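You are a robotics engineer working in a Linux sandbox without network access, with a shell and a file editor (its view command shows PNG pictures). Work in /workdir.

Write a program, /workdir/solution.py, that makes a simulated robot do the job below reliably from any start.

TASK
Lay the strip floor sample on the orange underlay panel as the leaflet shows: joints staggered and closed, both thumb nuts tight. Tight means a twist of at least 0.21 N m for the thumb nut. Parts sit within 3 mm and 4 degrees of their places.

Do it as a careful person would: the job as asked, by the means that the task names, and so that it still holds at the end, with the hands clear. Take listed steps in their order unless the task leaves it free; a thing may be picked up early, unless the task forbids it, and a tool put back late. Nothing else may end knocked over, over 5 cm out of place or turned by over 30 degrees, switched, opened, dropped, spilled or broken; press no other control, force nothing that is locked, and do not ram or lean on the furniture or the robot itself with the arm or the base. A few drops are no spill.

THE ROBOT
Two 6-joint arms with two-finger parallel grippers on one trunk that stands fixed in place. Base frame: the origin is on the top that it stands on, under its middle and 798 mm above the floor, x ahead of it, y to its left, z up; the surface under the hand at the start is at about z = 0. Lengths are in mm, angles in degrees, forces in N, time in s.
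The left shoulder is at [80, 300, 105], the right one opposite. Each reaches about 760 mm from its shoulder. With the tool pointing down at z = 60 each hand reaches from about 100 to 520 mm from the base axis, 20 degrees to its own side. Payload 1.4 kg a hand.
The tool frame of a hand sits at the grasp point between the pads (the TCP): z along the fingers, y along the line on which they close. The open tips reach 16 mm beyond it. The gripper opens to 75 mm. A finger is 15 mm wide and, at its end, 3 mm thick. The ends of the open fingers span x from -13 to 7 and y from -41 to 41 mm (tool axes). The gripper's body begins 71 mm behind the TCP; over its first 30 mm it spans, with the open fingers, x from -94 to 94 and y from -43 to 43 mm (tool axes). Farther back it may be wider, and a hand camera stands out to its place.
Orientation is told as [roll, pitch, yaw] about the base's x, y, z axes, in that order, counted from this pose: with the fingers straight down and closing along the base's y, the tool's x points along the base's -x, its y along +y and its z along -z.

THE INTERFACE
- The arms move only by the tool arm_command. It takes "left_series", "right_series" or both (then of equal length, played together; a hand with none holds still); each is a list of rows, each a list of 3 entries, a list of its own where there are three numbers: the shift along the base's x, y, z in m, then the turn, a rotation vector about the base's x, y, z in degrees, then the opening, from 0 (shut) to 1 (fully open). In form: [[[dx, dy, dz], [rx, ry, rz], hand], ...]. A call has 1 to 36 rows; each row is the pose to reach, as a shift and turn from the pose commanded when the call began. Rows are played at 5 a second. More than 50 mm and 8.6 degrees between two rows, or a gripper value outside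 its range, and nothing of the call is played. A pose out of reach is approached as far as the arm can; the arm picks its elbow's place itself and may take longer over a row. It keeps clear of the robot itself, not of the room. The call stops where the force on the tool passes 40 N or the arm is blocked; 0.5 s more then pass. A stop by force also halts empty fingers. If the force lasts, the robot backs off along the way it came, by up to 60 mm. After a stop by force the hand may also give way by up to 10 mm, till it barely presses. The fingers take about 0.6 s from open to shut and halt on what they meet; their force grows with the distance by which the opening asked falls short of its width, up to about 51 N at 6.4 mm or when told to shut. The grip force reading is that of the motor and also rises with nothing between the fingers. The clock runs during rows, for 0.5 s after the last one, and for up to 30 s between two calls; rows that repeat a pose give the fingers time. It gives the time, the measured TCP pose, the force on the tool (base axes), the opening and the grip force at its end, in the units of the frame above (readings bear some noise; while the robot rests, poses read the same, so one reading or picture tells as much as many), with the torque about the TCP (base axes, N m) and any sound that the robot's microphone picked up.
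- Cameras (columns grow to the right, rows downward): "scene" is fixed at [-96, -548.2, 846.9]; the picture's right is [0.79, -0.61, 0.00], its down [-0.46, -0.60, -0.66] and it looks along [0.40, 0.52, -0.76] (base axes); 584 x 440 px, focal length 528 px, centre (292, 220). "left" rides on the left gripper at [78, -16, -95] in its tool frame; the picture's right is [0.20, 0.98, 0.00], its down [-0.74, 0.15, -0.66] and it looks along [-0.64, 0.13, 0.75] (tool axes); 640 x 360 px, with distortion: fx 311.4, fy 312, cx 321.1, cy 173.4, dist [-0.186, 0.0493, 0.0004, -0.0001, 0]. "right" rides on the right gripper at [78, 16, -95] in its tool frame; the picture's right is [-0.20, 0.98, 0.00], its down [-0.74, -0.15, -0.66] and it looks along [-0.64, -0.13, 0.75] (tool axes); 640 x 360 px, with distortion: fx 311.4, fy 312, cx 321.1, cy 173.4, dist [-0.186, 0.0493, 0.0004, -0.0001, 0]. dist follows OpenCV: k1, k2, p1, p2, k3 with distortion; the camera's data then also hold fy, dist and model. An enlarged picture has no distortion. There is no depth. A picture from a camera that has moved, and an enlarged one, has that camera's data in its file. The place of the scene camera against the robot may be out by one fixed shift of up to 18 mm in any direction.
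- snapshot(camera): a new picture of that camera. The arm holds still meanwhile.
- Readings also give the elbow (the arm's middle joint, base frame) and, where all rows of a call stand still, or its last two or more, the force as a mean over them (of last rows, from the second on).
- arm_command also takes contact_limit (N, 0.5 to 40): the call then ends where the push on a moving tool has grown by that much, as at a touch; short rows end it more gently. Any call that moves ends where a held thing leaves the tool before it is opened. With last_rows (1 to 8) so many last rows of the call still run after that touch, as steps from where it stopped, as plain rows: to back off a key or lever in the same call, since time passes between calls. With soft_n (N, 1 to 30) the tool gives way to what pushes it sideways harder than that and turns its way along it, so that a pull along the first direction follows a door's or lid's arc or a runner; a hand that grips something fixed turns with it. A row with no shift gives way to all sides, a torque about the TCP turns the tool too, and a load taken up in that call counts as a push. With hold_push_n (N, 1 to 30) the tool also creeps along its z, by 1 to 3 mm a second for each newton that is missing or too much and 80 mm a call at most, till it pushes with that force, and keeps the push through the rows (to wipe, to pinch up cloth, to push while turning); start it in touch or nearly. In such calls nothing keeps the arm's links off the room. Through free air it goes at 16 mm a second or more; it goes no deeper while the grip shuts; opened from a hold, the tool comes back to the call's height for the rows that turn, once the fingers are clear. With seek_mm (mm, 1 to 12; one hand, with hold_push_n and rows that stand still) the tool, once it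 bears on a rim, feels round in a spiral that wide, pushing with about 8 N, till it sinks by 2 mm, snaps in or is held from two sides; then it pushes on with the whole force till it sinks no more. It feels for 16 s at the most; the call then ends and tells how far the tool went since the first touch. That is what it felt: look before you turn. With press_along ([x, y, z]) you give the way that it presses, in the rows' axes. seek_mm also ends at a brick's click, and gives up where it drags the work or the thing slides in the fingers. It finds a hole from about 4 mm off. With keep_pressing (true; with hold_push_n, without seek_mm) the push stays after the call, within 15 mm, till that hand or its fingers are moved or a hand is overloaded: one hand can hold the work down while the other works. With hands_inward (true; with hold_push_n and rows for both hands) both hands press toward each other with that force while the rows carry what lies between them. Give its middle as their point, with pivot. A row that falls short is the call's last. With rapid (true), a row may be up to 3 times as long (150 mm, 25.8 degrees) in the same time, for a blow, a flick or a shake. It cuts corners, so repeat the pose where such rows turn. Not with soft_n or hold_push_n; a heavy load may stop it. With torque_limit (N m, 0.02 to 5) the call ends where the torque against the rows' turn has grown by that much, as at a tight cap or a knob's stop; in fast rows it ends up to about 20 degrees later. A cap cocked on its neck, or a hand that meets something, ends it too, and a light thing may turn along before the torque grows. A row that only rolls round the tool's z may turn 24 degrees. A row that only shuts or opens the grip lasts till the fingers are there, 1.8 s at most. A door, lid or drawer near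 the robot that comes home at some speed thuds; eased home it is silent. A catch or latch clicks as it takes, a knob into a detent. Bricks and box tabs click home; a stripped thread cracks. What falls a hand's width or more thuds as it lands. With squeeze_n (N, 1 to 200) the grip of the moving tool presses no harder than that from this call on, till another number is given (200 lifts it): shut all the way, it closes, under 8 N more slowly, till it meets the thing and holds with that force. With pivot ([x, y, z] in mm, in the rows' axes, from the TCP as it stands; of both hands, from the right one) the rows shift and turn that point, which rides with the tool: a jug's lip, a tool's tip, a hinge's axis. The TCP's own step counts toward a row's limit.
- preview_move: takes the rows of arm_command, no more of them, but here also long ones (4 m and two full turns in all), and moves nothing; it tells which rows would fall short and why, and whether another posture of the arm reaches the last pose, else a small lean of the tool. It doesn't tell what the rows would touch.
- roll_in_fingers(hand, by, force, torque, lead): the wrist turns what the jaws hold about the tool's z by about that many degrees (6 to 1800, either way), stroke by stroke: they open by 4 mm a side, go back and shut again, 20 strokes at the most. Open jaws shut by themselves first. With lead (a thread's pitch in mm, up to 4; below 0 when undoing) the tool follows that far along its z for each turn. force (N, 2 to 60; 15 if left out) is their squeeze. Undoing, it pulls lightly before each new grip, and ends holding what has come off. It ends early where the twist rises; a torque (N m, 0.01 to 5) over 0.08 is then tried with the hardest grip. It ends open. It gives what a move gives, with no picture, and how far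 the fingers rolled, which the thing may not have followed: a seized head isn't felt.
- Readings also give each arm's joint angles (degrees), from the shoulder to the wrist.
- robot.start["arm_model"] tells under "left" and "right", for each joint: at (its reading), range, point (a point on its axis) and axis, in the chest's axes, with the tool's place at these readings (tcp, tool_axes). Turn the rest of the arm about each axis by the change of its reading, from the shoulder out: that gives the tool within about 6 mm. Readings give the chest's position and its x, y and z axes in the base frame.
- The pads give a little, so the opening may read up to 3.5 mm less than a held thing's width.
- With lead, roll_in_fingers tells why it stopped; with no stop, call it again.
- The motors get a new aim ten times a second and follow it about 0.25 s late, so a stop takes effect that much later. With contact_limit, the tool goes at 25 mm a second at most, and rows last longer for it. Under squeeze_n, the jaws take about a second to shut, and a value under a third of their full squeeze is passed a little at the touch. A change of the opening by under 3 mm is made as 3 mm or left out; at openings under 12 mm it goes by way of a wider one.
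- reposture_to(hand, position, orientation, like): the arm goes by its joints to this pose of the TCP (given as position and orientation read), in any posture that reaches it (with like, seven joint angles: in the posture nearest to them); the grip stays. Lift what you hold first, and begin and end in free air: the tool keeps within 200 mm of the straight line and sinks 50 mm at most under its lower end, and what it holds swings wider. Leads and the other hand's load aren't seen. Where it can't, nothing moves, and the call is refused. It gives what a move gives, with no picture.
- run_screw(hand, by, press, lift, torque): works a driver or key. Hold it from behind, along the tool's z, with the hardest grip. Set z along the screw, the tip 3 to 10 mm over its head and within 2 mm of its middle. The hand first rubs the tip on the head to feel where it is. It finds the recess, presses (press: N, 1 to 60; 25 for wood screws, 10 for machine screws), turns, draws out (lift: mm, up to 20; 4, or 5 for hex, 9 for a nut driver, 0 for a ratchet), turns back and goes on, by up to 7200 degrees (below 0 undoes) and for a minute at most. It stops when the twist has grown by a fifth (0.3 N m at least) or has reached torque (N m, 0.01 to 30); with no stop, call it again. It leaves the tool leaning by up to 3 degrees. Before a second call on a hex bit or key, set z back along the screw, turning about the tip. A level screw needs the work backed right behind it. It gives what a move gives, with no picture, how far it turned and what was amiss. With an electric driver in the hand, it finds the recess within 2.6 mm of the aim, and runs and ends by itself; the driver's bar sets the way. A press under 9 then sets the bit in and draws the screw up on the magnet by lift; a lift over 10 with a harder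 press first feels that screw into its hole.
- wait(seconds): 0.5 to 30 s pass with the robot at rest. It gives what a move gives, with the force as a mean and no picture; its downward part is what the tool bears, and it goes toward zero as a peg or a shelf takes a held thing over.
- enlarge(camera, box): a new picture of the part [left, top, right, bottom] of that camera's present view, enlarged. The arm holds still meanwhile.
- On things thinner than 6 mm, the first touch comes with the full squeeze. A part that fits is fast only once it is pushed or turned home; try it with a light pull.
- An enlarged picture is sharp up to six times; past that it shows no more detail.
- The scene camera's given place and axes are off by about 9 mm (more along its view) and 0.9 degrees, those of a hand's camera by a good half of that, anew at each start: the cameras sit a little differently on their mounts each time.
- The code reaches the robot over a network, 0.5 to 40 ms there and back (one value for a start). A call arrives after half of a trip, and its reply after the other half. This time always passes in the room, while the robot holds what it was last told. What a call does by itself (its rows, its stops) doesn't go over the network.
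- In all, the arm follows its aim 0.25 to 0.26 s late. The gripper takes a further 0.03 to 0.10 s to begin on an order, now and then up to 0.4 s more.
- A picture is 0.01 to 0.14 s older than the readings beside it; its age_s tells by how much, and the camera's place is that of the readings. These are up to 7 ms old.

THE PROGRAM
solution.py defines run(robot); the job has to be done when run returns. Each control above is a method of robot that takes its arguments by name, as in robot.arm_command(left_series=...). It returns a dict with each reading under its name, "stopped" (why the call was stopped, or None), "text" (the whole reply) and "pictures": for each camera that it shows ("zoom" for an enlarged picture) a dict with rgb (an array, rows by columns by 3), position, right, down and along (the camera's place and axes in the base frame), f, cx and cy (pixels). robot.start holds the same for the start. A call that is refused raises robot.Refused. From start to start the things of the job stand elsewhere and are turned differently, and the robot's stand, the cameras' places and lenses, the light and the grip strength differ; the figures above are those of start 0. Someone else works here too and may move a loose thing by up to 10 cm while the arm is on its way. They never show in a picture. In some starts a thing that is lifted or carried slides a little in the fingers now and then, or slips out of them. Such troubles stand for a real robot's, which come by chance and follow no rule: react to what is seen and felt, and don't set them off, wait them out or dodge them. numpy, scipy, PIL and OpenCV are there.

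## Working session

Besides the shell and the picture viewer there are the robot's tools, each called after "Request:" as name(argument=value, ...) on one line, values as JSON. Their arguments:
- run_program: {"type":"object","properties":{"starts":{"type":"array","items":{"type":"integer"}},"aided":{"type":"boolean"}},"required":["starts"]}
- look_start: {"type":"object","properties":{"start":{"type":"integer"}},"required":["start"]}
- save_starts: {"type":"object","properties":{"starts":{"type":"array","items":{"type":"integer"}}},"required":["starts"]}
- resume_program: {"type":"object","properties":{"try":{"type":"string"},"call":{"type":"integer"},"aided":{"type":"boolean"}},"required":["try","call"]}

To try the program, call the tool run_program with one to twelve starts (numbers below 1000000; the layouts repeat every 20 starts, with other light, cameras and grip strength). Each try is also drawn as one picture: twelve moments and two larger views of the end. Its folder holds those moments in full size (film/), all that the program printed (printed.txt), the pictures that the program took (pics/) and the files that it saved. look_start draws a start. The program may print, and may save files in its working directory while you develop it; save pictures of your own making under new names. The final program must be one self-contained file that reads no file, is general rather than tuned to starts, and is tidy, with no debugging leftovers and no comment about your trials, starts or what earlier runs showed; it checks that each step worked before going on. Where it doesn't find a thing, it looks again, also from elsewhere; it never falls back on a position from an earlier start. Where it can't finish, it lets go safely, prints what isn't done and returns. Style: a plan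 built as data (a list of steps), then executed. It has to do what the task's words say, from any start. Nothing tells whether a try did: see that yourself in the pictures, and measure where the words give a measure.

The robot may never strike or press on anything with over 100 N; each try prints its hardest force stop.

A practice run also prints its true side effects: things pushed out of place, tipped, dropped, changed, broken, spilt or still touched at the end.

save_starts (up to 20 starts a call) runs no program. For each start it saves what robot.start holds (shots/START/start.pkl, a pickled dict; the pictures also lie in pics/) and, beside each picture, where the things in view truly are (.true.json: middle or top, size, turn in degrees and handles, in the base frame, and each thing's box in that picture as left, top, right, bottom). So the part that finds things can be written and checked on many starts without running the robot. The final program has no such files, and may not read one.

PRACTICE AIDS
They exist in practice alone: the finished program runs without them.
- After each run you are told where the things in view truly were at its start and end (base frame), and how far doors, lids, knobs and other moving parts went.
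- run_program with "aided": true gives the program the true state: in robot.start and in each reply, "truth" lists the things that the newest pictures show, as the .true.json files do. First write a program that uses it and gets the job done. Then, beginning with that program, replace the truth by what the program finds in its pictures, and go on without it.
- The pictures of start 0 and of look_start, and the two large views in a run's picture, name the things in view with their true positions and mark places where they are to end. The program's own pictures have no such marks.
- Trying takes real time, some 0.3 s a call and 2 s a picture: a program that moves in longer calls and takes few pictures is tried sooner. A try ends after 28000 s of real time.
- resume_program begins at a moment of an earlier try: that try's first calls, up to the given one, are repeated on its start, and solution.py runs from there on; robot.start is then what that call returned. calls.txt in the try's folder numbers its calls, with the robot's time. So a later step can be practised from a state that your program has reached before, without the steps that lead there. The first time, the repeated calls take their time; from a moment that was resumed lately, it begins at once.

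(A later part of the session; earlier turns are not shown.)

View /tmp/m.png

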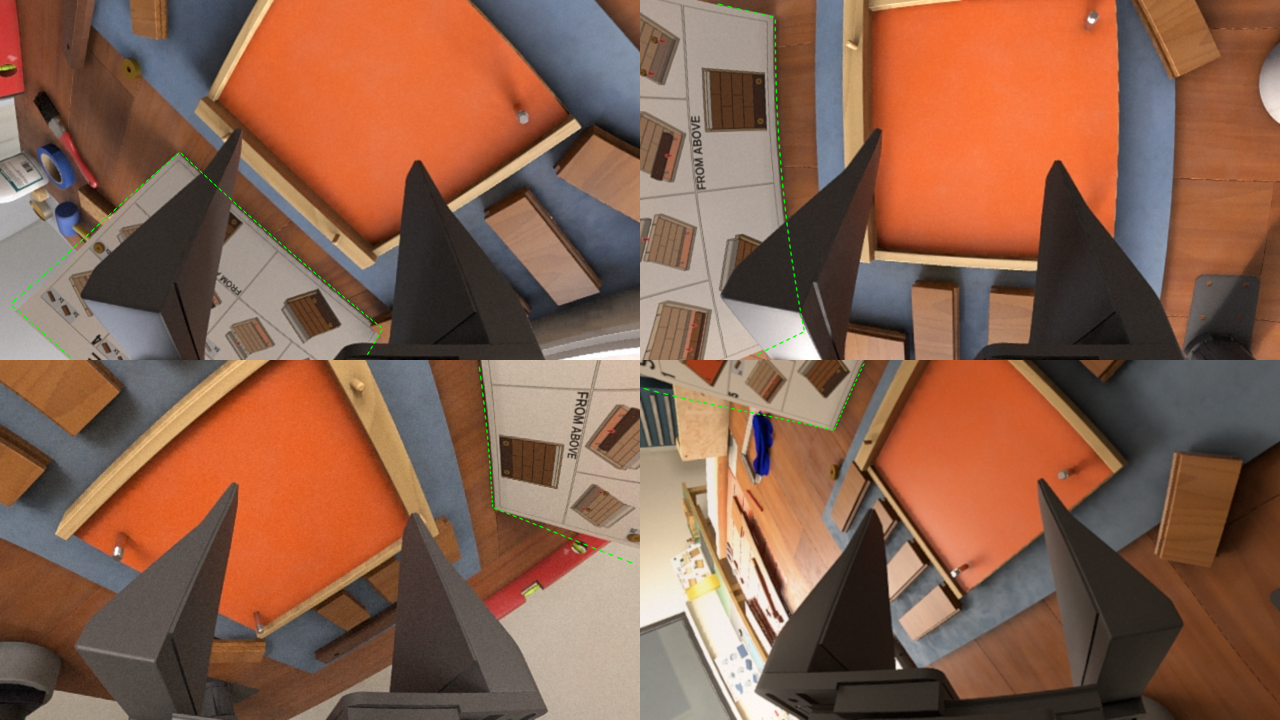

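```bash
cd /workdir; ls; ls runs; wc -l dev/*.py; cat dev/lib.py
```

```text
dev
pics
runs
shots
solution.py
start0
tab.py
002_start0
003_start0
004_start0
005_start0
006_start0
006_start14
007_start0
008_start14
   24 dev/calib.py
   18 dev/k1.py
   34 dev/k2.py
  114 dev/lib.py
   23 dev/models.py
   11 dev/mont.py
   18 dev/rect.py
   11 dev/t1.py
   40 dev/t2.py
   22 dev/t3.py
   10 dev/t4.py
   23 dev/t5.py
   15 dev/t6.py
   21 dev/t7.py
   16 dev/t8.py
  134 dev/vis.py
  534 total
import numpy as np, cv2, pickle, time
from scipy.spatial.transform import Rotation as Ro
np.set_printoptions(precision=2,suppress=True,linewidth=200)
RAD=np.pi/180
def rx(a): c,s=np.cos(a*RAD),np.sin(a*RAD); return np.array([[1,0,0],[0,c,-s],[0,s,c]])
def ry(a): c,s=np.cos(a*RAD),np.sin(a*RAD); return np.array([[c,0,s],[0,1,0],[-s,0,c]])
def rz(a): c,s=np.cos(a*RAD),np.sin(a*RAD); return np.array([[c,-s,0],[s,c,0],[0,0,1]])
def T(R=np.eye(3),p=(0,0,0)):
    M=np.eye(4);M[:3,:3]=R;M[:3,3]=p;return M
def inv(M): return T(M[:3,:3].T,-M[:3,:3].T@M[:3,3])
def rv(R): return Ro.from_matrix(R).as_rotvec(degrees=True)
def rot(v): return Ro.from_rotvec(np.array(v,float),degrees=True).as_matrix()
DOWN=np.diag([-1.,1,-1])
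SIDE={'left':1,'right':-1}
def pose(p,rpy): return T(rz(rpy[2])@ry(rpy[1])@rx(rpy[0])@DOWN,p)
def rpy(M): return Ro.from_matrix(M[:3,:3]@DOWN).as_euler('xyz',degrees=True)
R0=ry(90)
LO=np.array([-148,-88,2,-88,-88,-118.]);HI=np.array([148,118,175,88,88,118.])
def chain(h,q):
    A=T(rz(q[0]),(60,300*SIDE[h],105));B=A@T(ry(q[1]),(20,0,0));C=B@T(ry(q[2]-90),(0,0,264))
    D=C@T(ry(q[3]),(245,0,60));E=D@T(rz(q[4]),(74,0,0));F=E@T(rx(q[5]));G=F@T(R0,(166.3,0,-44))
    return A,B,C,D,E,F,G
def fk(h,q): return chain(h,q)[-1]
def q_of(h,r):
    j=r[h+'_joint angles'];s=SIDE[h]
    return np.array([-s*j[0],j[1],j[3],j[4],s*(j[5]-90),-s*j[6]])
def ik(h,M):
    W=M[:3,3]-M[:3,:3]@(44,0,166.3)-(60,300*SIDE[h],105)
    a=np.degrees(np.arctan2(W[1],W[0]))
    N=rz(-a)@M[:3,:3]@R0.T
    q5=np.degrees(np.arcsin(np.clip(N[1,0],-1,1)));p=np.degrees(np.arctan2(-N[2,0],N[0,0]));q6=np.degrees(np.arctan2(-N[1,2],N[1,1]))
    x=np.hypot(W[0],W[1])-20-74*np.cos(p*RAD);z=W[2]+74*np.sin(p*RAD)
    L1,L2=264,np.hypot(245,60);d=np.hypot(x,z)
    c=(L1*L1+d*d-L2*L2)/(2*L1*d)
    if abs(c)>1: return None
    q2=np.degrees(np.arctan2(x,z)-np.arccos(c))
    ex,ez=x-L1*np.sin(q2*RAD),z-L1*np.cos(q2*RAD)
    f=np.degrees(np.arctan2(60,245)-np.arctan2(ez,ex))
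    return np.array([a,q2,f-q2+90,p-f,q5,q6])
def margin(q): return -99 if q is None else min((q-LO).min(),(HI-q).min())
CAM={h:T(np.linalg.qr(np.eye(3))[0]) for h in SIDE}
for h,s in SIDE.items():
    U,_,V=np.linalg.svd(np.array([[.2*s,.98,0],[-.74,.15*s,-.66],[-.64,.13*s,.75]]).T)
    CAM[h]=T(U@V,(78,-16*s,-95))
def meas(h,r): return pose(r[h+'_position'],r[h+'_orientation'])
def rows_for(start,way,opening,step=40,turn=7):
    rows=[];cur=start
    for M in way:
        v=rv(M[:3,:3]@cur[:3,:3].T);d=M[:3,3]-cur[:3,3]
        n=int(max(1,np.ceil(np.linalg.norm(d)/step),np.ceil(np.linalg.norm(v)/turn)))
        for i in range(1,n+1):
            rows.append(T(rot(v*i/n)@cur[:3,:3],cur[:3,3]+d*i/n))
        cur=M
    return rows
class Bot:
    def __init__(s,robot):
        s.r=robot;s.last=robot.start;s.open={h:min(1,robot.start[h+'_width']/74.9) for h in SIDE};s.log=[]
    def upd(s,r):
        if 'left_position' in r: s.last=r
        return r
    def M(s,h): return meas(h,s.last)
    def q(s,h): return q_of(h,s.last)
    def play(s,h,poses,start=None,hold=0,**kw):
        base=s.M(h) if start is None else start
        poses=list(poses)+[poses[-1]]*hold
        while poses:
            ch,poses=poses[:36],poses[36:]
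            rows=[[((M[:3,3]-base[:3,3])/1000).tolist(),rv(M[:3,:3]@base[:3,:3].T).tolist(),float(s.open[h])] for M in ch]
            r=s.upd(s.r.arm_command(**{h+'_series':rows},**kw))
            base=ch[-1]
            if r['stopped']: print('STOP',r['stopped']);break
        return r
    def line(s,h,*way,step=40,turn=7,**kw):
        return s.play(h,rows_for(s.M(h),way,1,step,turn),**kw)
    def joint(s,h,*qs,**kw):
        q0=s.q(h);way=[]
        for q in qs:
            q=np.array(q,float)
            n=int(np.ceil(np.abs(q-q0).max()/1))+1
            way+=[fk(h,q0+(q-q0)*i/n) for i in range(1,n+1)];q0=q
        st=fk(h,s.q(h));out=[];cur=st
        for i,M in enumerate(way):
            nx=way[min(i+1,len(way)-1)]
            if i==len(way)-1 or np.linalg.norm(nx[:3,3]-cur[:3,3])>45 or np.linalg.norm(rv(nx[:3,:3]@cur[:3,:3].T))>8:
                out.append(M);cur=M
        return s.play(h,out,start=st,**kw)
    def grip(s,h,w,**kw):
        s.open[h]=np.clip(w/75,0,1)
        return s.play(h,[s.M(h)],**kw)
    def snap(s,c,box=None,tag=''):
        r=s.r.snapshot(camera=c) if box is None else s.r.enlarge(camera=c,box=[int(b) for b in box])
        p=r['pictures'][c if box is None else 'zoom']
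        s.log.append(dict(cam=c,box=box,tag=tag,pic=p,truth=r.get('truth'),read={k:v for k,v in s.last.items() if k not in('pictures','text','arm_model')}))
        return p
    def save(s,name='log.pkl'): pickle.dump(s.log,open(name,'wb'))
from scipy.optimize import least_squares
def view_q(h,target,direction,dist,q0=None,pix=(0,-0.25),zmin=70):
    target=np.array(target,float);d=np.array(direction,float);d/=np.linalg.norm(d);best=None
    az=np.degrees(np.arctan2(target[1]-300*SIDE[h],target[0]-60))
    def res(q):
        G=fk(h,q);C=G@CAM[h];v=(inv(C)@[*target,1])[:3]
        return np.r_[(C[:3,3]-(target-d*dist))*0.3,(v[:2]/max(v[2],20)-pix)*200,max(0,zmin-G[2,3])*2,q[4]*.02,q[5]*.01]
    for q6 in(-100,0,100):
        r=least_squares(res,[az,10,90,70,0,q6],bounds=(LO+4,HI-4))
        if best is None or r.cost<best.cost: best=r
    return best.x
def cam_of(p): return T(np.array([p['right'],p['down'],p['along']]).T,p['position'])
def proj(p,X,C=None):
    C=cam_of(p) if C is None else C
    v=(np.asarray(X,float)-C[:3,3])@C[:3,:3];x=v[...,0]/v[...,2];y=v[...,1]/v[...,2]
    if 'dist' in p:
        k=p['dist'];r=x*x+y*y;g=1+k[0]*r+k[1]*r*r+k[4]*r**3
        x,y=x*g+2*k[2]*x*y+k[3]*(r+2*x*x),y*g+k[2]*(r+2*y*y)+2*k[3]*x*y
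    return np.stack([x*p['f']+p['cx'],y*p.get('fy',p['f'])+p['cy']],-1)
```

```bash
cd /workdir; cat dev/vis.py dev/models.py dev/calib.py dev/mont.py
```

```text
from lib import *
def apply(M,P): return np.asarray(P,float)@M[:3,:3].T+M[:3,3]
def unit(v): return v/np.maximum(np.linalg.norm(v,axis=-1,keepdims=True),1e-9)
def twist(d): return T(rot(d[3:]),d[:3])
class Shape:
    """edges: a,b,n1,n2,round ; faces: origin,u,v"""
    def __init__(s): s.E=[];s.F=[]
    def prism(s,prof,lo,hi,axis=0,smooth=False,ends=(1,1),skip=()):
        k=[(1,2),(2,0),(0,1)][axis]
        def pt(p,t): v=np.zeros(3);v[list(k)]=p;v[axis]=t;return v
        prof=np.array(prof,float);d=np.roll(prof,-1,0)-prof
        N=[pt(unit(np.array([e[1],-e[0]])),0) for e in d];ax=pt((0,0),1)
        for i,p in enumerate(prof):
            q=p+d[i]
            if i not in skip: s.E.append((pt(p,lo),pt(p,hi),N[i-1],N[i],smooth))
            if ends[0]: s.E.append((pt(p,lo),pt(q,lo),N[i],-ax,False))
            if ends[1]: s.E.append((pt(p,hi),pt(q,hi),N[i],ax,False))
            s.F.append((pt(p,lo),pt(d[i],0),ax*(hi-lo)))
        return s
    def rod(s,x,y,r,lo,hi,n=12,**kw):
        a=np.arange(n)*2*np.pi/n
        return s.prism(np.c_[x+r*np.cos(a),y+r*np.sin(a)],lo,hi,2,True,**kw)
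    def done(s,counts=None,gap=6):
        A,B,N1,N2,S=[np.array(v) for v in zip(*s.E)]
        L=np.linalg.norm(B-A,axis=1)
        s.counts=np.maximum(1,np.round(L/gap)).astype(int) if counts is None else counts
        e=np.repeat(np.arange(len(L)),s.counts);f=np.concatenate([(np.arange(c)+.5)/c for c in s.counts])
        s.P=A[e]+(B-A)[e]*f[:,None];s.D=((B-A)/s.counts[:,None])[e];s.N1=N1[e];s.N2=N2[e];s.S=S[e];s.e=e
        s.F=np.array(s.F);return s
def hidden(eye,P,F,eps=.6):
    if not len(F): return np.zeros(len(P),bool)
    O,U,V=F[:,0],F[:,1],F[:,2];N=np.cross(U,V);nn=(N*N).sum(1)
    a=np.cross(V,N)/nn[:,None];b=np.cross(N,U)/nn[:,None]
    R=P-eye;w=eye-O;den=R@N.T;den[np.abs(den)<1e-9]=1e-9
    t=-(w*N).sum(1)/den
    u=(w*a).sum(1)+t*(R@a.T);v=(w*b).sum(1)+t*(R@b.T)
    lim=1-eps/np.linalg.norm(R,axis=1)[:,None]
    return ((t>0)&(t<lim)&(u>0)&(u<1)&(v>0)&(v<1)).any(1)
def faces(sh,M):
    F=sh.F@M[:3,:3].T;F[:,0]+=M[:3,3];return F
def feat(p):
    if 'feat' not in p:
        I=p['rgb'].astype(np.float32);r,g,b=I[...,0],I[...,1],I[...,2]
        p['feat']=np.dstack([(r+g+b)/3,(r-b)*.8,(g-(r+b)/2)*1.6])
    return p['feat']
def visible(p,C,sh,M,occ=None,mask=None):
    eye=apply(inv(M),C[:3,3]);v=unit(eye-sh.P);f1=(v*sh.N1).sum(1);f2=(v*sh.N2).sum(1)
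    sil=(f1>0)!=(f2>0)
    ok=np.where(sh.S,sil,np.maximum(f1,f2)>0.02)
    W=apply(M,sh.P);c=apply(inv(C),W)
    ok&=(c[:,2]>20)&(np.hypot(c[:,0],c[:,1])<1.6*c[:,2])
    i=np.flatnonzero(ok);uv=proj(p,W[i],C);H,Wd=p['rgb'].shape[:2]
    k=(uv[:,0]>3)&(uv[:,0]<Wd-4)&(uv[:,1]>3)&(uv[:,1]<H-4);i=i[k];uv=uv[k]
    if mask is not None: i=i[~mask[uv[:,1].astype(int),uv[:,0].astype(int)]]
    F=faces(sh,M) if occ is None else np.concatenate([faces(sh,M),occ])
    i=i[~hidden(C[:3,3],W[i],F)]
    return i,sil[i]
def profiles(p,uv,tan,r,step=.5):
    n=unit(tan)[:,::-1]*(1,-1);s=np.arange(-r-1,r+1+1e-6,step)
    acc=0
    for f in(-.3,0,.3):
        g=(uv+tan*f)[:,None]+n[:,None]*s[None,:,None]
        acc=acc+cv2.remap(feat(p),g[...,0].astype(np.float32),g[...,1].astype(np.float32),cv2.INTER_CUBIC,borderMode=cv2.BORDER_REPLICATE)
    k=int(round(1/step));a=acc/3;d=a[:,2*k:]-a[:,:-2*k]
    return n,np.linalg.norm(d,axis=2),(a[:,2*k:,0]+a[:,:-2*k,0])/2+25
def peaks(g,lum,r,step,g0=.06):
    pk=(g[:,1:-1]>=g[:,:-2])&(g[:,1:-1]>g[:,2:])
    den=g[:,:-2]+g[:,2:]-2*g[:,1:-1];off=np.clip((g[:,:-2]-g[:,2:])/(2*np.minimum(den,-1e-6)),-.5,.5)
    pos=(np.arange(1,g.shape[1]-1)+off)*step-r
    c=(g/lum)[:,1:-1];st=np.where(pk,c*c/(c*c+g0*g0),0)
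    return pos,st
def draw(p,items,out=None,scale=1,C=None,mask=None):
    C=cam_of(p) if C is None else C
    im=cv2.resize(p['rgb'][:,:,::-1],None,fx=scale,fy=scale,interpolation=cv2.INTER_CUBIC)
    for k,(sh,M) in enumerate(items):
        o=[faces(a,b) for j,(a,b) in enumerate(items) if j!=k]
        i,_=visible(p,C,sh,M,np.concatenate(o) if o else None,mask)
        A=proj(p,apply(M,sh.P[i]-sh.D[i]*.25),C);B=proj(p,apply(M,sh.P[i]+sh.D[i]*.25),C)
        for a,b in zip(A,B): cv2.line(im,tuple((((a+.5)*scale-.5)*16).astype(int)),tuple((((b+.5)*scale-.5)*16).astype(int)),(0,255,0),1,cv2.LINE_AA,4)
    if out: cv2.imwrite(out,im)
    return im
def search(J,pos,st,wt,S,r,rng,rounds=((3,1500),(2,600),(1.2,400),(.8,300))):
    """best d ~N(0,S) for edge shifts J@d"""
    grid=np.arange(-r,r+.01,.5);n=len(J);idx=np.clip(np.round((pos+r)*2).astype(int),0,len(grid)-1)
    line=np.zeros((n,len(grid)),np.float32);a,b=np.nonzero(st>0);line[a,idx[a,b]]=st[a,b]
    L=np.linalg.cholesky(S);JL=(J@L).astype(np.float32);k=J.shape[1]
    H=JL.T@JL/n;E=np.zeros((1,k));first=True
    for sig,m in rounds:
        rho=np.zeros_like(line);w=int(sig*4)
        for o in range(-w,w+1): rho=np.maximum(rho,np.roll(line,o,1)*np.float32(np.exp(-(o/2/sig)**2/2)))
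        rho-=rho.mean(1,keepdims=True);rho[:,[0,-1]]=0;rho*=wt[:,None]
        for it in range(3):
            if first: Z=rng.standard_normal((m*2,k))*.9;Z[0]=0;first=False
            else:
                K=np.linalg.cholesky(np.linalg.inv(H/(sig*[1,.7,.4][it])**2+np.eye(k)*4))
                Z=np.r_[E,E[(rng.random(m)**2*len(E)).astype(int)]+rng.standard_normal((m,k))@K.T]
            ix=np.clip((Z.astype(np.float32)@JL.T+r)*2+.5,0,len(grid)-1).astype(np.int32)+np.arange(n,dtype=np.int32)*len(grid)
            sc=rho.ravel()[ix].sum(1)-(Z*Z).sum(1)*.5*2
            o=np.argsort(-sc)[:int(12*sig)];E=Z[o]
    return L@E[0]
def finger_mask(p):
    I=p['rgb'].astype(int);m=np.zeros(I.shape[:2],np.uint8)
    return m>0
def measure(p,C,sh,M,r,occ=None,mask=None,step=.5):
    i,sil=visible(p,C,sh,M,occ,mask)
    W=apply(M,sh.P[i]);uv=proj(p,W,C);tan=proj(p,W+sh.D[i]@M[:3,:3].T*.5,C)-uv;tan*=2
    k=np.linalg.norm(tan,axis=1)>1;i,sil,W,uv,tan=i[k],sil[k],W[k],uv[k],tan[k]
    if len(i)==0: return None
    n,g,lum=profiles(p,uv,tan,r,step);pos,st=peaks(g,lum,r,step)
    G=np.stack([((proj(p,W+e*.01,C)-uv)*n).sum(1)*100 for e in np.eye(3)],1)
    return dict(i=i,sil=sil,W=W,uv=uv,n=n,pos=pos,st=st,G=G)
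def nearest(m,shift,sig):
    w=m['st']*np.exp(-((m['pos']-shift[:,None])/sig)**2/2);j=w.argmax(1);a=np.arange(len(j))
    return m['pos'][a,j],w[a,j]
def jac(m,c): return np.c_[m['G'],np.cross(m['W']-c,m['G'])*RAD]
def about(d,c): R=rot(d[3:]);return T(R,c-R@c+d[:3])
def fit_cam(p,C,items,sd,mask=None,seed=0,rs=(30,8)):
    rng=np.random.default_rng(seed);c=C[:3,3].copy();S=np.diag(np.array(sd,float)**2);tot=np.zeros(6)
    def meas_all(r):
        ms=[]
        for k,(sh,M) in enumerate(items):
            o=[faces(a,b) for j,(a,b) in enumerate(items) if j!=k]
            m=measure(p,C,sh,M,r,np.concatenate(o) if o else None,mask)
            if m: ms.append(m)
        return {k:np.concatenate([m[k] for m in ms]) for k in ms[0]}
    for k,r in enumerate(rs):
        m=meas_all(r);J=-jac(m,c)
        d=search(J,m['pos'],m['st'],np.where(m['sil'],1,.7).astype(np.float32),S*(1 if k==0 else .15),r,rng)
        C=about(d,c)@C;c=C[:3,3].copy()
    for sig in(1.5,1,.8,.7):
        m=meas_all(4);J=-jac(m,c);y,w=nearest(m,np.zeros(len(J)),sig)
        H=J.T@(J*w[:,None])/.5**2+np.linalg.inv(S)
        d=np.linalg.solve(H,J.T@(w*y)/.5**2);C=about(d,c)@C;c=C[:3,3].copy()
    return C,w.mean(),np.linalg.inv(H)
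from vis import *
PP=dict(base=18,floor=22.3,rail=9.7,railh=30.5,wall=22,wallh=40.6,dx=80,dy=116.5,dr=3,sx=90,sy=-101,sr=4,top=50.5,dtop=54,hx=131,hy=127.5)
def panel(P=PP,counts=None):
    g=type('o',(),P);s=Shape();X,Y=g.hx,g.hy;xi=X-g.rail;yi=Y-g.wall
    s.prism([(-Y,0),(Y,0),(Y,g.floor),(-Y,g.floor)],-X,X,0)
    s.E=[e for e in s.E if min(e[0][2],e[1][2])<1]
    s.E.append((np.array([-xi,-Y,g.floor]),np.array([xi,-Y,g.floor]),np.array([0,0,1.]),np.array([0,-1.,0]),False))
    s.E.append((np.array([-xi,-Y,g.base]),np.array([xi,-Y,g.base]),np.array([0,-1,0.]),np.array([0,-1.,0]),False))
    for sx in(-1,1):
        a,b=sorted([sx*xi,sx*X]);n=len(s.E)
        s.prism([(g.floor,a),(g.railh,a),(g.railh,b),(g.floor,b)],-Y,yi,1,ends=(1,0),skip=[3 if sx>0 else 0])
        s.rod(sx*g.sx,g.sy,g.sr,g.top-11,g.top-1.5,ends=(0,0)).rod(sx*g.sx,g.sy,g.sr-1.2,g.top-.1,g.top,ends=(0,1),skip=range(12))
        s.rod(sx*g.dx,g.dy,g.dr,g.wallh,g.dtop-1.5,ends=(0,0)).rod(sx*g.dx,g.dy,g.dr-1,g.dtop-.1,g.dtop,ends=(0,1),skip=range(12))
    n=len(s.E)
    s.prism([(yi,g.floor),(Y,g.floor),(Y,g.wallh),(yi,g.wallh)],-X,X,0,skip=[1])
    s.E=[e for k,e in enumerate(s.E) if k<n or not(e[0][2]==e[1][2]==g.floor and e[0][0]==e[1][0])]
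    return s.done(counts)
def board():
    return Shape().prism([(-190,0),(190,0),(190,9),(-190,9)],-380,380,0,skip=[0,1]).done(gap=12)
SP=dict(a=-20,b=25,t=-25,t0=6,t1=12,g=19,g0=5.7,g1=12.3,h=18,c=.6,tc=1.2)
def strip(L,P=SP,counts=None):
    g=type('o',(),P)
    return Shape().prism([(g.a,0),(g.b,0),(g.b,g.g0),(g.g,g.g0),(g.g,g.g1),(g.b,g.g1),(g.b,g.h),(g.a,g.h),(g.a,g.t1),(g.t,g.t1),(g.t,g.t0),(g.a,g.t0)],-L/2,L/2,0).done(counts)
from models import *
def torq(h,q):
    A,B,C,D,E,F,G=chain(h,q)
    ms=[(1,1.5,apply(B,(0,0,132))),(2,1.0,apply(C,(120,0,55))),(3,.45,apply(D,(60,0,0))),(4,.4,apply(E,(20,0,0))),(5,.8,apply(F,(70,0,-15)))]
    ax=[(A[:3,3],A[:3,2]),(B[:3,3],B[:3,1]),(C[:3,3],C[:3,1]),(D[:3,3],D[:3,1]),(E[:3,3],E[:3,2]),(F[:3,3],F[:3,0])]
    return np.array([sum(np.cross(p-o,(0,0,-9.81*m))@a for k,m,p in ms if k>=j)/1000 for j,(o,a) in enumerate(ax)])
def tool(h,q,x,tau=None):
    b=T(p=(60,300*SIDE[h],0));tau=torq(h,q) if tau is None else tau
    return b@twist(x[12:18])@inv(b)@fk(h,q+x[:6]+x[18:24]*tau)
def camera(h,q,x,tau=None): return tool(h,q,x,tau)@CAM[h]@twist(x[6:12])
def solve(h,D):
    Q=[ik(h,meas(h,d['l']['read'])) for d in D];TA=[torq(h,q) for q in Q]
    Ls=[np.linalg.cholesky(np.linalg.inv(d['cov']*9+np.diag([.3,.3,.3,.05,.05,.05])**2)).T for d in D]
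    def res(x):
        o=[]
        for k,d in enumerate(D):
            C=camera(h,Q[k],x,TA[k]);o.append(Ls[k]@np.r_[d['C'][:3,3]-C[:3,3],rv(d['C'][:3,:3]@C[:3,:3].T)])
        return np.r_[np.concatenate(o),x/np.r_[[3]*6,[3]*3,[.3]*3,[10]*3,[1.5]*3,[.3]*6]]
    return least_squares(res,np.zeros(24),loss='soft_l1').x
if __name__=='__main__':
    P,data=pickle.load(open('/tmp/cal2.pkl','rb'));X={}
    for run in ['006_start0','006_start14']:
        for h in SIDE: X[run[4:],h]=solve(h,[d for d in data if d['run']==run and d['l']['cam']==h and d['q']>.75]);print(X[run[4:],h])
    pickle.dump(X,open('/tmp/X.pkl','wb'))
import sys,cv2,numpy as np
def mont(ims,cols,out='/tmp/m.png',scale=1):
    ims=[cv2.imread(i) if isinstance(i,str) else i for i in ims]
    if scale!=1: ims=[cv2.resize(i,None,fx=scale,fy=scale,interpolation=cv2.INTER_AREA if scale<1 else cv2.INTER_CUBIC) for i in ims]
    H=max(i.shape[0] for i in ims);W=max(i.shape[1] for i in ims)
    rows=(len(ims)+cols-1)//cols
    o=np.zeros((rows*H,cols*W,3),np.uint8)
    for k,i in enumerate(ims): o[k//cols*H:k//cols*H+i.shape[0],k%cols*W:k%cols*W+i.shape[1]]=i
    cv2.imwrite(out,o)
if __name__=='__main__':
    mont(sys.argv[3:],int(sys.argv[1]),scale=float(sys.argv[2]))
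```

View /workdir/start0/pics/000_scene.png

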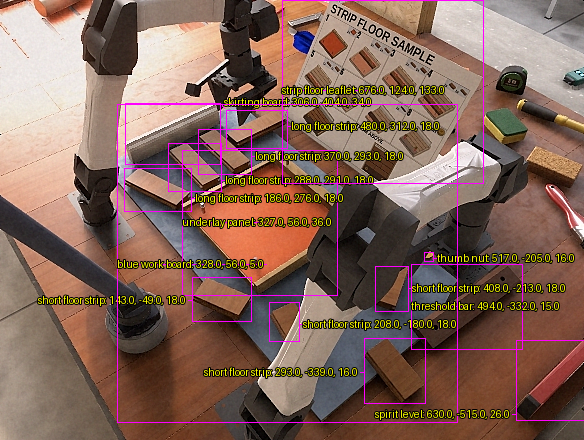

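```bash
cd /workdir; cat tab.py; cat solution.py; python3 - <<'E'
import pickle,sys
sys.path.insert(0,'dev')
for run in ['005_start0','006_start0','006_start14','008_start14']:
    L=pickle.load(open(f'runs/{run}/log.pkl','rb'))
    print(run,len(L),[(l['cam'][0],l['tag'],l['box'] is not None) for l in L[:12]])
print(L[0]['truth'])
E
ls shots/3; cat shots/3/pics/000_scene.true.json | head -50
```

```text
import json,pickle,numpy as np,cv2
ims=[]
for s in range(20):
    d=pickle.load(open(f'shots/{s}/start.pkl','rb'))
    T={}
    for c in ['scene','left','right']:
        j=json.load(open(f'shots/{s}/pics/000_{c}.true.json'))
        if s==0 and c=='scene': print(j if isinstance(j,dict) else j[:2], d.keys())
        for t in (j if isinstance(j,list) else j.get('things',[])):
            T[(t['name'],tuple(t.get('centre',t.get('top',[]))))]=t
    print('==',s,d['left_position'],d['right_position'],d['pictures']['scene']['position'],d['pictures']['scene']['f'])
    for k,t in T.items():
        print('   ',t['name'],t.get('centre'),t['size'],t['yaw'],t['tilt'])
    ims.append(d['pictures']['scene']['rgb'][:,:,::-1])
for k in range(4):
    pass
for k in range(0,20,6):
    a=ims[k:k+6]
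    while len(a)<6:a.append(a[0]*0)
    cv2.imwrite(f'/tmp/m{k}.png',np.vstack([np.hstack(a[:3]),np.hstack(a[3:])]))
import sys; sys.path.insert(0,'/workdir/dev')
from calib import *
def run(robot):
    b=Bot(robot);X=pickle.load(open('/tmp/X.pkl','rb'))
    b.joint('right',[0,0,85,75,0,0],[-60,-10,90,70,0,0])
    def look(h,t,d,dist,w=60):
        q=view_q(h,t,d,dist,zmin=85);q0=b.q(h)
        b.joint(h,[q0[0],0,85,75,q0[4],q0[5]],[q[0],0,85,75,q[4],q[5]],q)
        p=b.snap(h);u=proj(p,t,camera(h,b.q(h),X['start14',h]))
        u=np.clip(u,[w,w*9/16],[640-w,360-w*9/16])
        b.snap(h,[u[0]-w,u[1]-w*9/16,u[0]+w,u[1]+w*9/16])
    L='left';R='right'
    look(L,[274,258,18],[0,-1,-.5],200)
    look(L,[274,114,18],[.2,.6,-1],200)
    look(L,[448,363,11],[-.7,0,-1],220,70)
    look(L,[210,388,11],[1,.1,-.9],200,70)
    look(L,[400,345,11],[0,1,-.7],200,80)
    look(L,[400,395,11],[0,-1,-.7],200,80)
    look(L,[507,30,55],[1,-.6,-.8],190)
    look(L,[507,30,55],[.2,.6,-1],190)
    look(L,[290,40,50],[.3,-1,-.7],190)
    look(L,[290,40,50],[1,.2,-1],190)
    look(L,[591,193,9],[1,-.2,-.8],190)
    b.joint(L,[b.q(L)[0],0,85,75,0,0],[60,-10,90,70,0,0])
    look(R,[257,-366,18],[1,0,-.7],200,70)
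    look(R,[287,-366,18],[.3,.1,-1],200,70)
    look(R,[497,-366,18],[-.5,.3,-1],200,70)
    look(R,[507,-130,55],[1,.3,-.8],190)
    look(R,[290,-140,50],[.3,1,-.7],190)
    look(R,[532,-441,9],[.5,0,-1],190)
    # the left fingers seen by the right camera
    for ql in ([-55,15,75,70,0,90],[-55,15,75,70,0,0]):
        b.joint(R,[10,-10,90,70,0,0]);b.joint(L,[-20,0,80,70,0,0],ql)
        t=b.M(L)[:3,3]+(0,0,40)
        for d in([0.1,1,-.1],[.8,1,-.3]):
            b.joint(R,view_q(R,t,d,300,zmin=130));b.snap(R)
    b.save()
005_start0 24 [('l', '', False), ('l', '', True), ('l', '', False), ('l', '', True), ('l', '', False), ('l', '', True), ('l', '', False), ('l', '', True), ('l', '', False), ('l', '', True), ('l', '', False), ('l', '', True)]
006_start0 72 [('l', array([-44.02100532,  -1.06132544, 107.18107463,  55.00878935,
        -0.18706731,  31.79960153]), False), ('l', array([-29.72217699,   2.99523596,  90.39569563,  73.33019177,
       -17.14355187, -54.55476342]), False), ('l', array([-48.8685567 ,   6.36821386,  95.06778959,  79.8680959 ,
        -0.6061599 ,   7.95994911]), False), ('l', array([-19.85078927,  -7.47399353, 109.03067263,  59.24611431,
       -28.32045212, -97.82332915]), False), ('l', array([-27.60127743, -14.92928846, 108.69888083,  77.78768731,
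        -2.70228189,  73.41946415]), False), ('l', array([-51.55731122, -20.23953174,  93.82666628,  84.48377903,
         9.17059753, 111.74703737]), False), ('l', array([-51.17085664,  -9.44011671, 113.03256491,  56.9117936 ,
         1.7913017 ,  39.70720384]), False), ('l', array([  -9.17796641,   -3.28853548,  111.21947534,   69.08842359,
        -36.91951919, -103.3695747 ]), False), ('l', array([-38.90350041, -10.83706271, 113.6801475 ,  50.03283411,
         2.17233667,  89.43237388]), False), ('l', array([-14.55207231,   8.619644  ,  83.27692615,  80.24435178,
       -22.87298405,  87.88773262]), False), ('l', array([-40.69107606,  14.02450599,  91.56850822,  65.7028886 ,
         0.50297349, -54.24788075]), False), ('l', array([-74.79181372,   7.11937638,  98.17342618,  76.6297421 ,
        35.78182929,  87.98842346]), False)]
006_start14 72 [('l', array([-48.19628271,  -1.06132544, 107.18107463,  55.00878935,
        -0.18706731,  31.79960153]), False), ('l', array([-42.67947341,  13.0232499 ,  66.18545173,  73.64215979,
         4.47400946,  95.18584431]), False), ('l', array([-38.08121478,  26.41611984,  67.05752266,  68.80307183,
        -2.45104447,  94.25860194]), False), ('l', array([-43.0787778 , -10.83706271, 113.6801475 ,  50.03283411,
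         3.24215995,  89.43237388]), False), ('l', array([ -48.81016526,   22.36593534,   78.81618546,   52.62402221,
         -3.81528853, -104.48340027]), False), ('l', array([-23.95868102,   6.03796209,  78.92001362,  73.5125981 ,
       -11.21706203,  72.10496764]), False), ('l', array([-55.45720492,  32.919746  ,  58.33947565,  80.1105295 ,
        -3.00806163, -69.44316352]), False), ('l', array([-24.27106621,  -2.20475825, 101.963204  ,  69.410178  ,
       -29.2074081 ,  15.70002032]), False), ('l', array([-48.7335867 ,  34.62598666,  58.53854614,  74.3341814 ,
        -3.12910535,  31.27463677]), False), ('l', array([-22.37937449, -10.65988745,  98.02624376,  75.66692206,
       -29.04886428,  21.18319019]), False), ('l', array([-45.58688596,   3.28415813, 103.61369005,  60.00035084,
         0.58232071,  49.00521733]), False), ('l', array([-23.44709687,   2.36604967,  96.28082367,  64.38201977,
       -35.77885457,  80.48792326]), False)]
008_start14 38 [('l', '', False), ('l', '', True), ('l', '', False), ('l', '', True), ('l', '', False), ('l', '', True), ('l', '', False), ('l', '', True), ('l', '', False), ('l', '', True), ('l', '', False), ('l', '', True)]
None
pics
start.pkl
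{"time_s": 0.0, "things": [{"name": "underlay panel", "centre": [302.0, 16.0, 36.0], "size": [262.0, 255.0, 54.0], "yaw": 79.0, "tilt": 0, "foot_top_z": [9.0, 63.0], "box": [228, 178, 336, 264]}, {"name": "long floor strip", "centre": [203.0, 269.0, 18.0], "size": [145.0, 50.0, 18.0], "yaw": 6.0, "tilt": 0, "foot_top_z": [9.0, 27.0], "box": [191, 166, 239, 195]}, {"name": "short floor strip", "centre": [296.0, -377.0, 16.0], "size": [95.0, 50.0, 18.0], "yaw": 4.0, "tilt": 15, "foot_top_z": [-1.0, 33.0], "box": [328, 300, 369, 334]}, {"name": "short floor strip", "centre": [214.0, -192.0, 18.0], "size": [95.0, 50.0, 18.0], "yaw": 105.0, "tilt": 0, "foot_top_z": [9.0, 27.0], "box": [286, 276, 306, 297]}, {"name": "long floor strip", "centre": [345.0, 247.0, 18.0], "size": [145.0, 50.0, 18.0], "yaw": -97.0, "tilt": 0, "foot_top_z": [9.0, 27.0], "box": [244, 154, 273, 188]}, {"name": "long floor strip", "centre": [426.0, 239.0, 18.0], "size": [145.0, 50.0, 18.0], "yaw": -96.0, "tilt": 0, "foot_top_z": [9.0, 27.0], "box": [266, 147, 297, 181]}, {"name": "short floor strip", "centre": [383.0, -206.0, 18.0], "size": [95.0, 50.0, 18.0], "yaw": -94.0, "tilt": 0, "foot_top_z": [9.0, 27.0], "box": [327, 244, 358, 276]}, {"name": "short floor strip", "centre": [465.0, -214.0, 18.0], "size": [95.0, 50.0, 18.0], "yaw": -96.0, "tilt": 0, "foot_top_z": [9.0, 27.0], "box": [353, 239, 379, 267]}, {"name": "long floor strip", "centre": [508.0, 231.0, 18.0], "size": [145.0, 50.0, 18.0], "yaw": -94.0, "tilt": 0, "foot_top_z": [9.0, 27.0], "box": [288, 141, 321, 175]}, {"name": "skirting board", "centre": [376.0, 358.0, 34.0], "size": [240.0, 22.0, 50.0], "yaw": -6.0, "tilt": 0, "foot_top_z": [9.0, 59.0], "box": [216, 132, 286, 162]}, {"name": "threshold bar", "centre": [312.0, -304.0, 18.0],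 "size": [240.0, 49.0, 18.0], "yaw": -6.0, "tilt": 0, "foot_top_z": [9.0, 27.0], "box": [295, 272, 383, 318]}, {"name": "thumb nut", "centre": [561.0, 368.0, 16.0], "size": [30.0, 30.0, 14.0], "yaw": -68.0, "tilt": 0, "foot_top_z": [9.0, 23.0], "box": [294, 127, 302, 134]}, {"name": "thumb nut", "centre": [425.0, -387.0, 12.0], "size": [30.0, 30.0, 14.0], "yaw": -141.0, "tilt": 45, "foot_top_z": [-8.0, 32.0], "box": [386, 296, 398, 307]}, {"name": "blue work board", "centre": [357.0, 9.0, 5.0], "size": [760.0, 380.0, 9.0], "yaw": -96.0, "tilt": 0, "foot_top_z": [0.0, 9.0], "box": [200, 131, 417, 339]}, {"name": "spirit level", "centre": [680.0, -565.0, 26.0], "size": [450.0, 22.0, 52.0], "yaw": 0.0, "tilt": 0, "foot_top_z": [0.0, 52.0], "box": [440, 268, 580, 353]}, {"name": "strip floor leaflet", "centre": [725.0, -33.0, 133.0], "size": [420.0, 193.0, 265.0], "yaw": -90.0, "tilt": 0, "foot_top_z": [0.0, 265.0], "box": [344, 80, 479, 241]}]}
```

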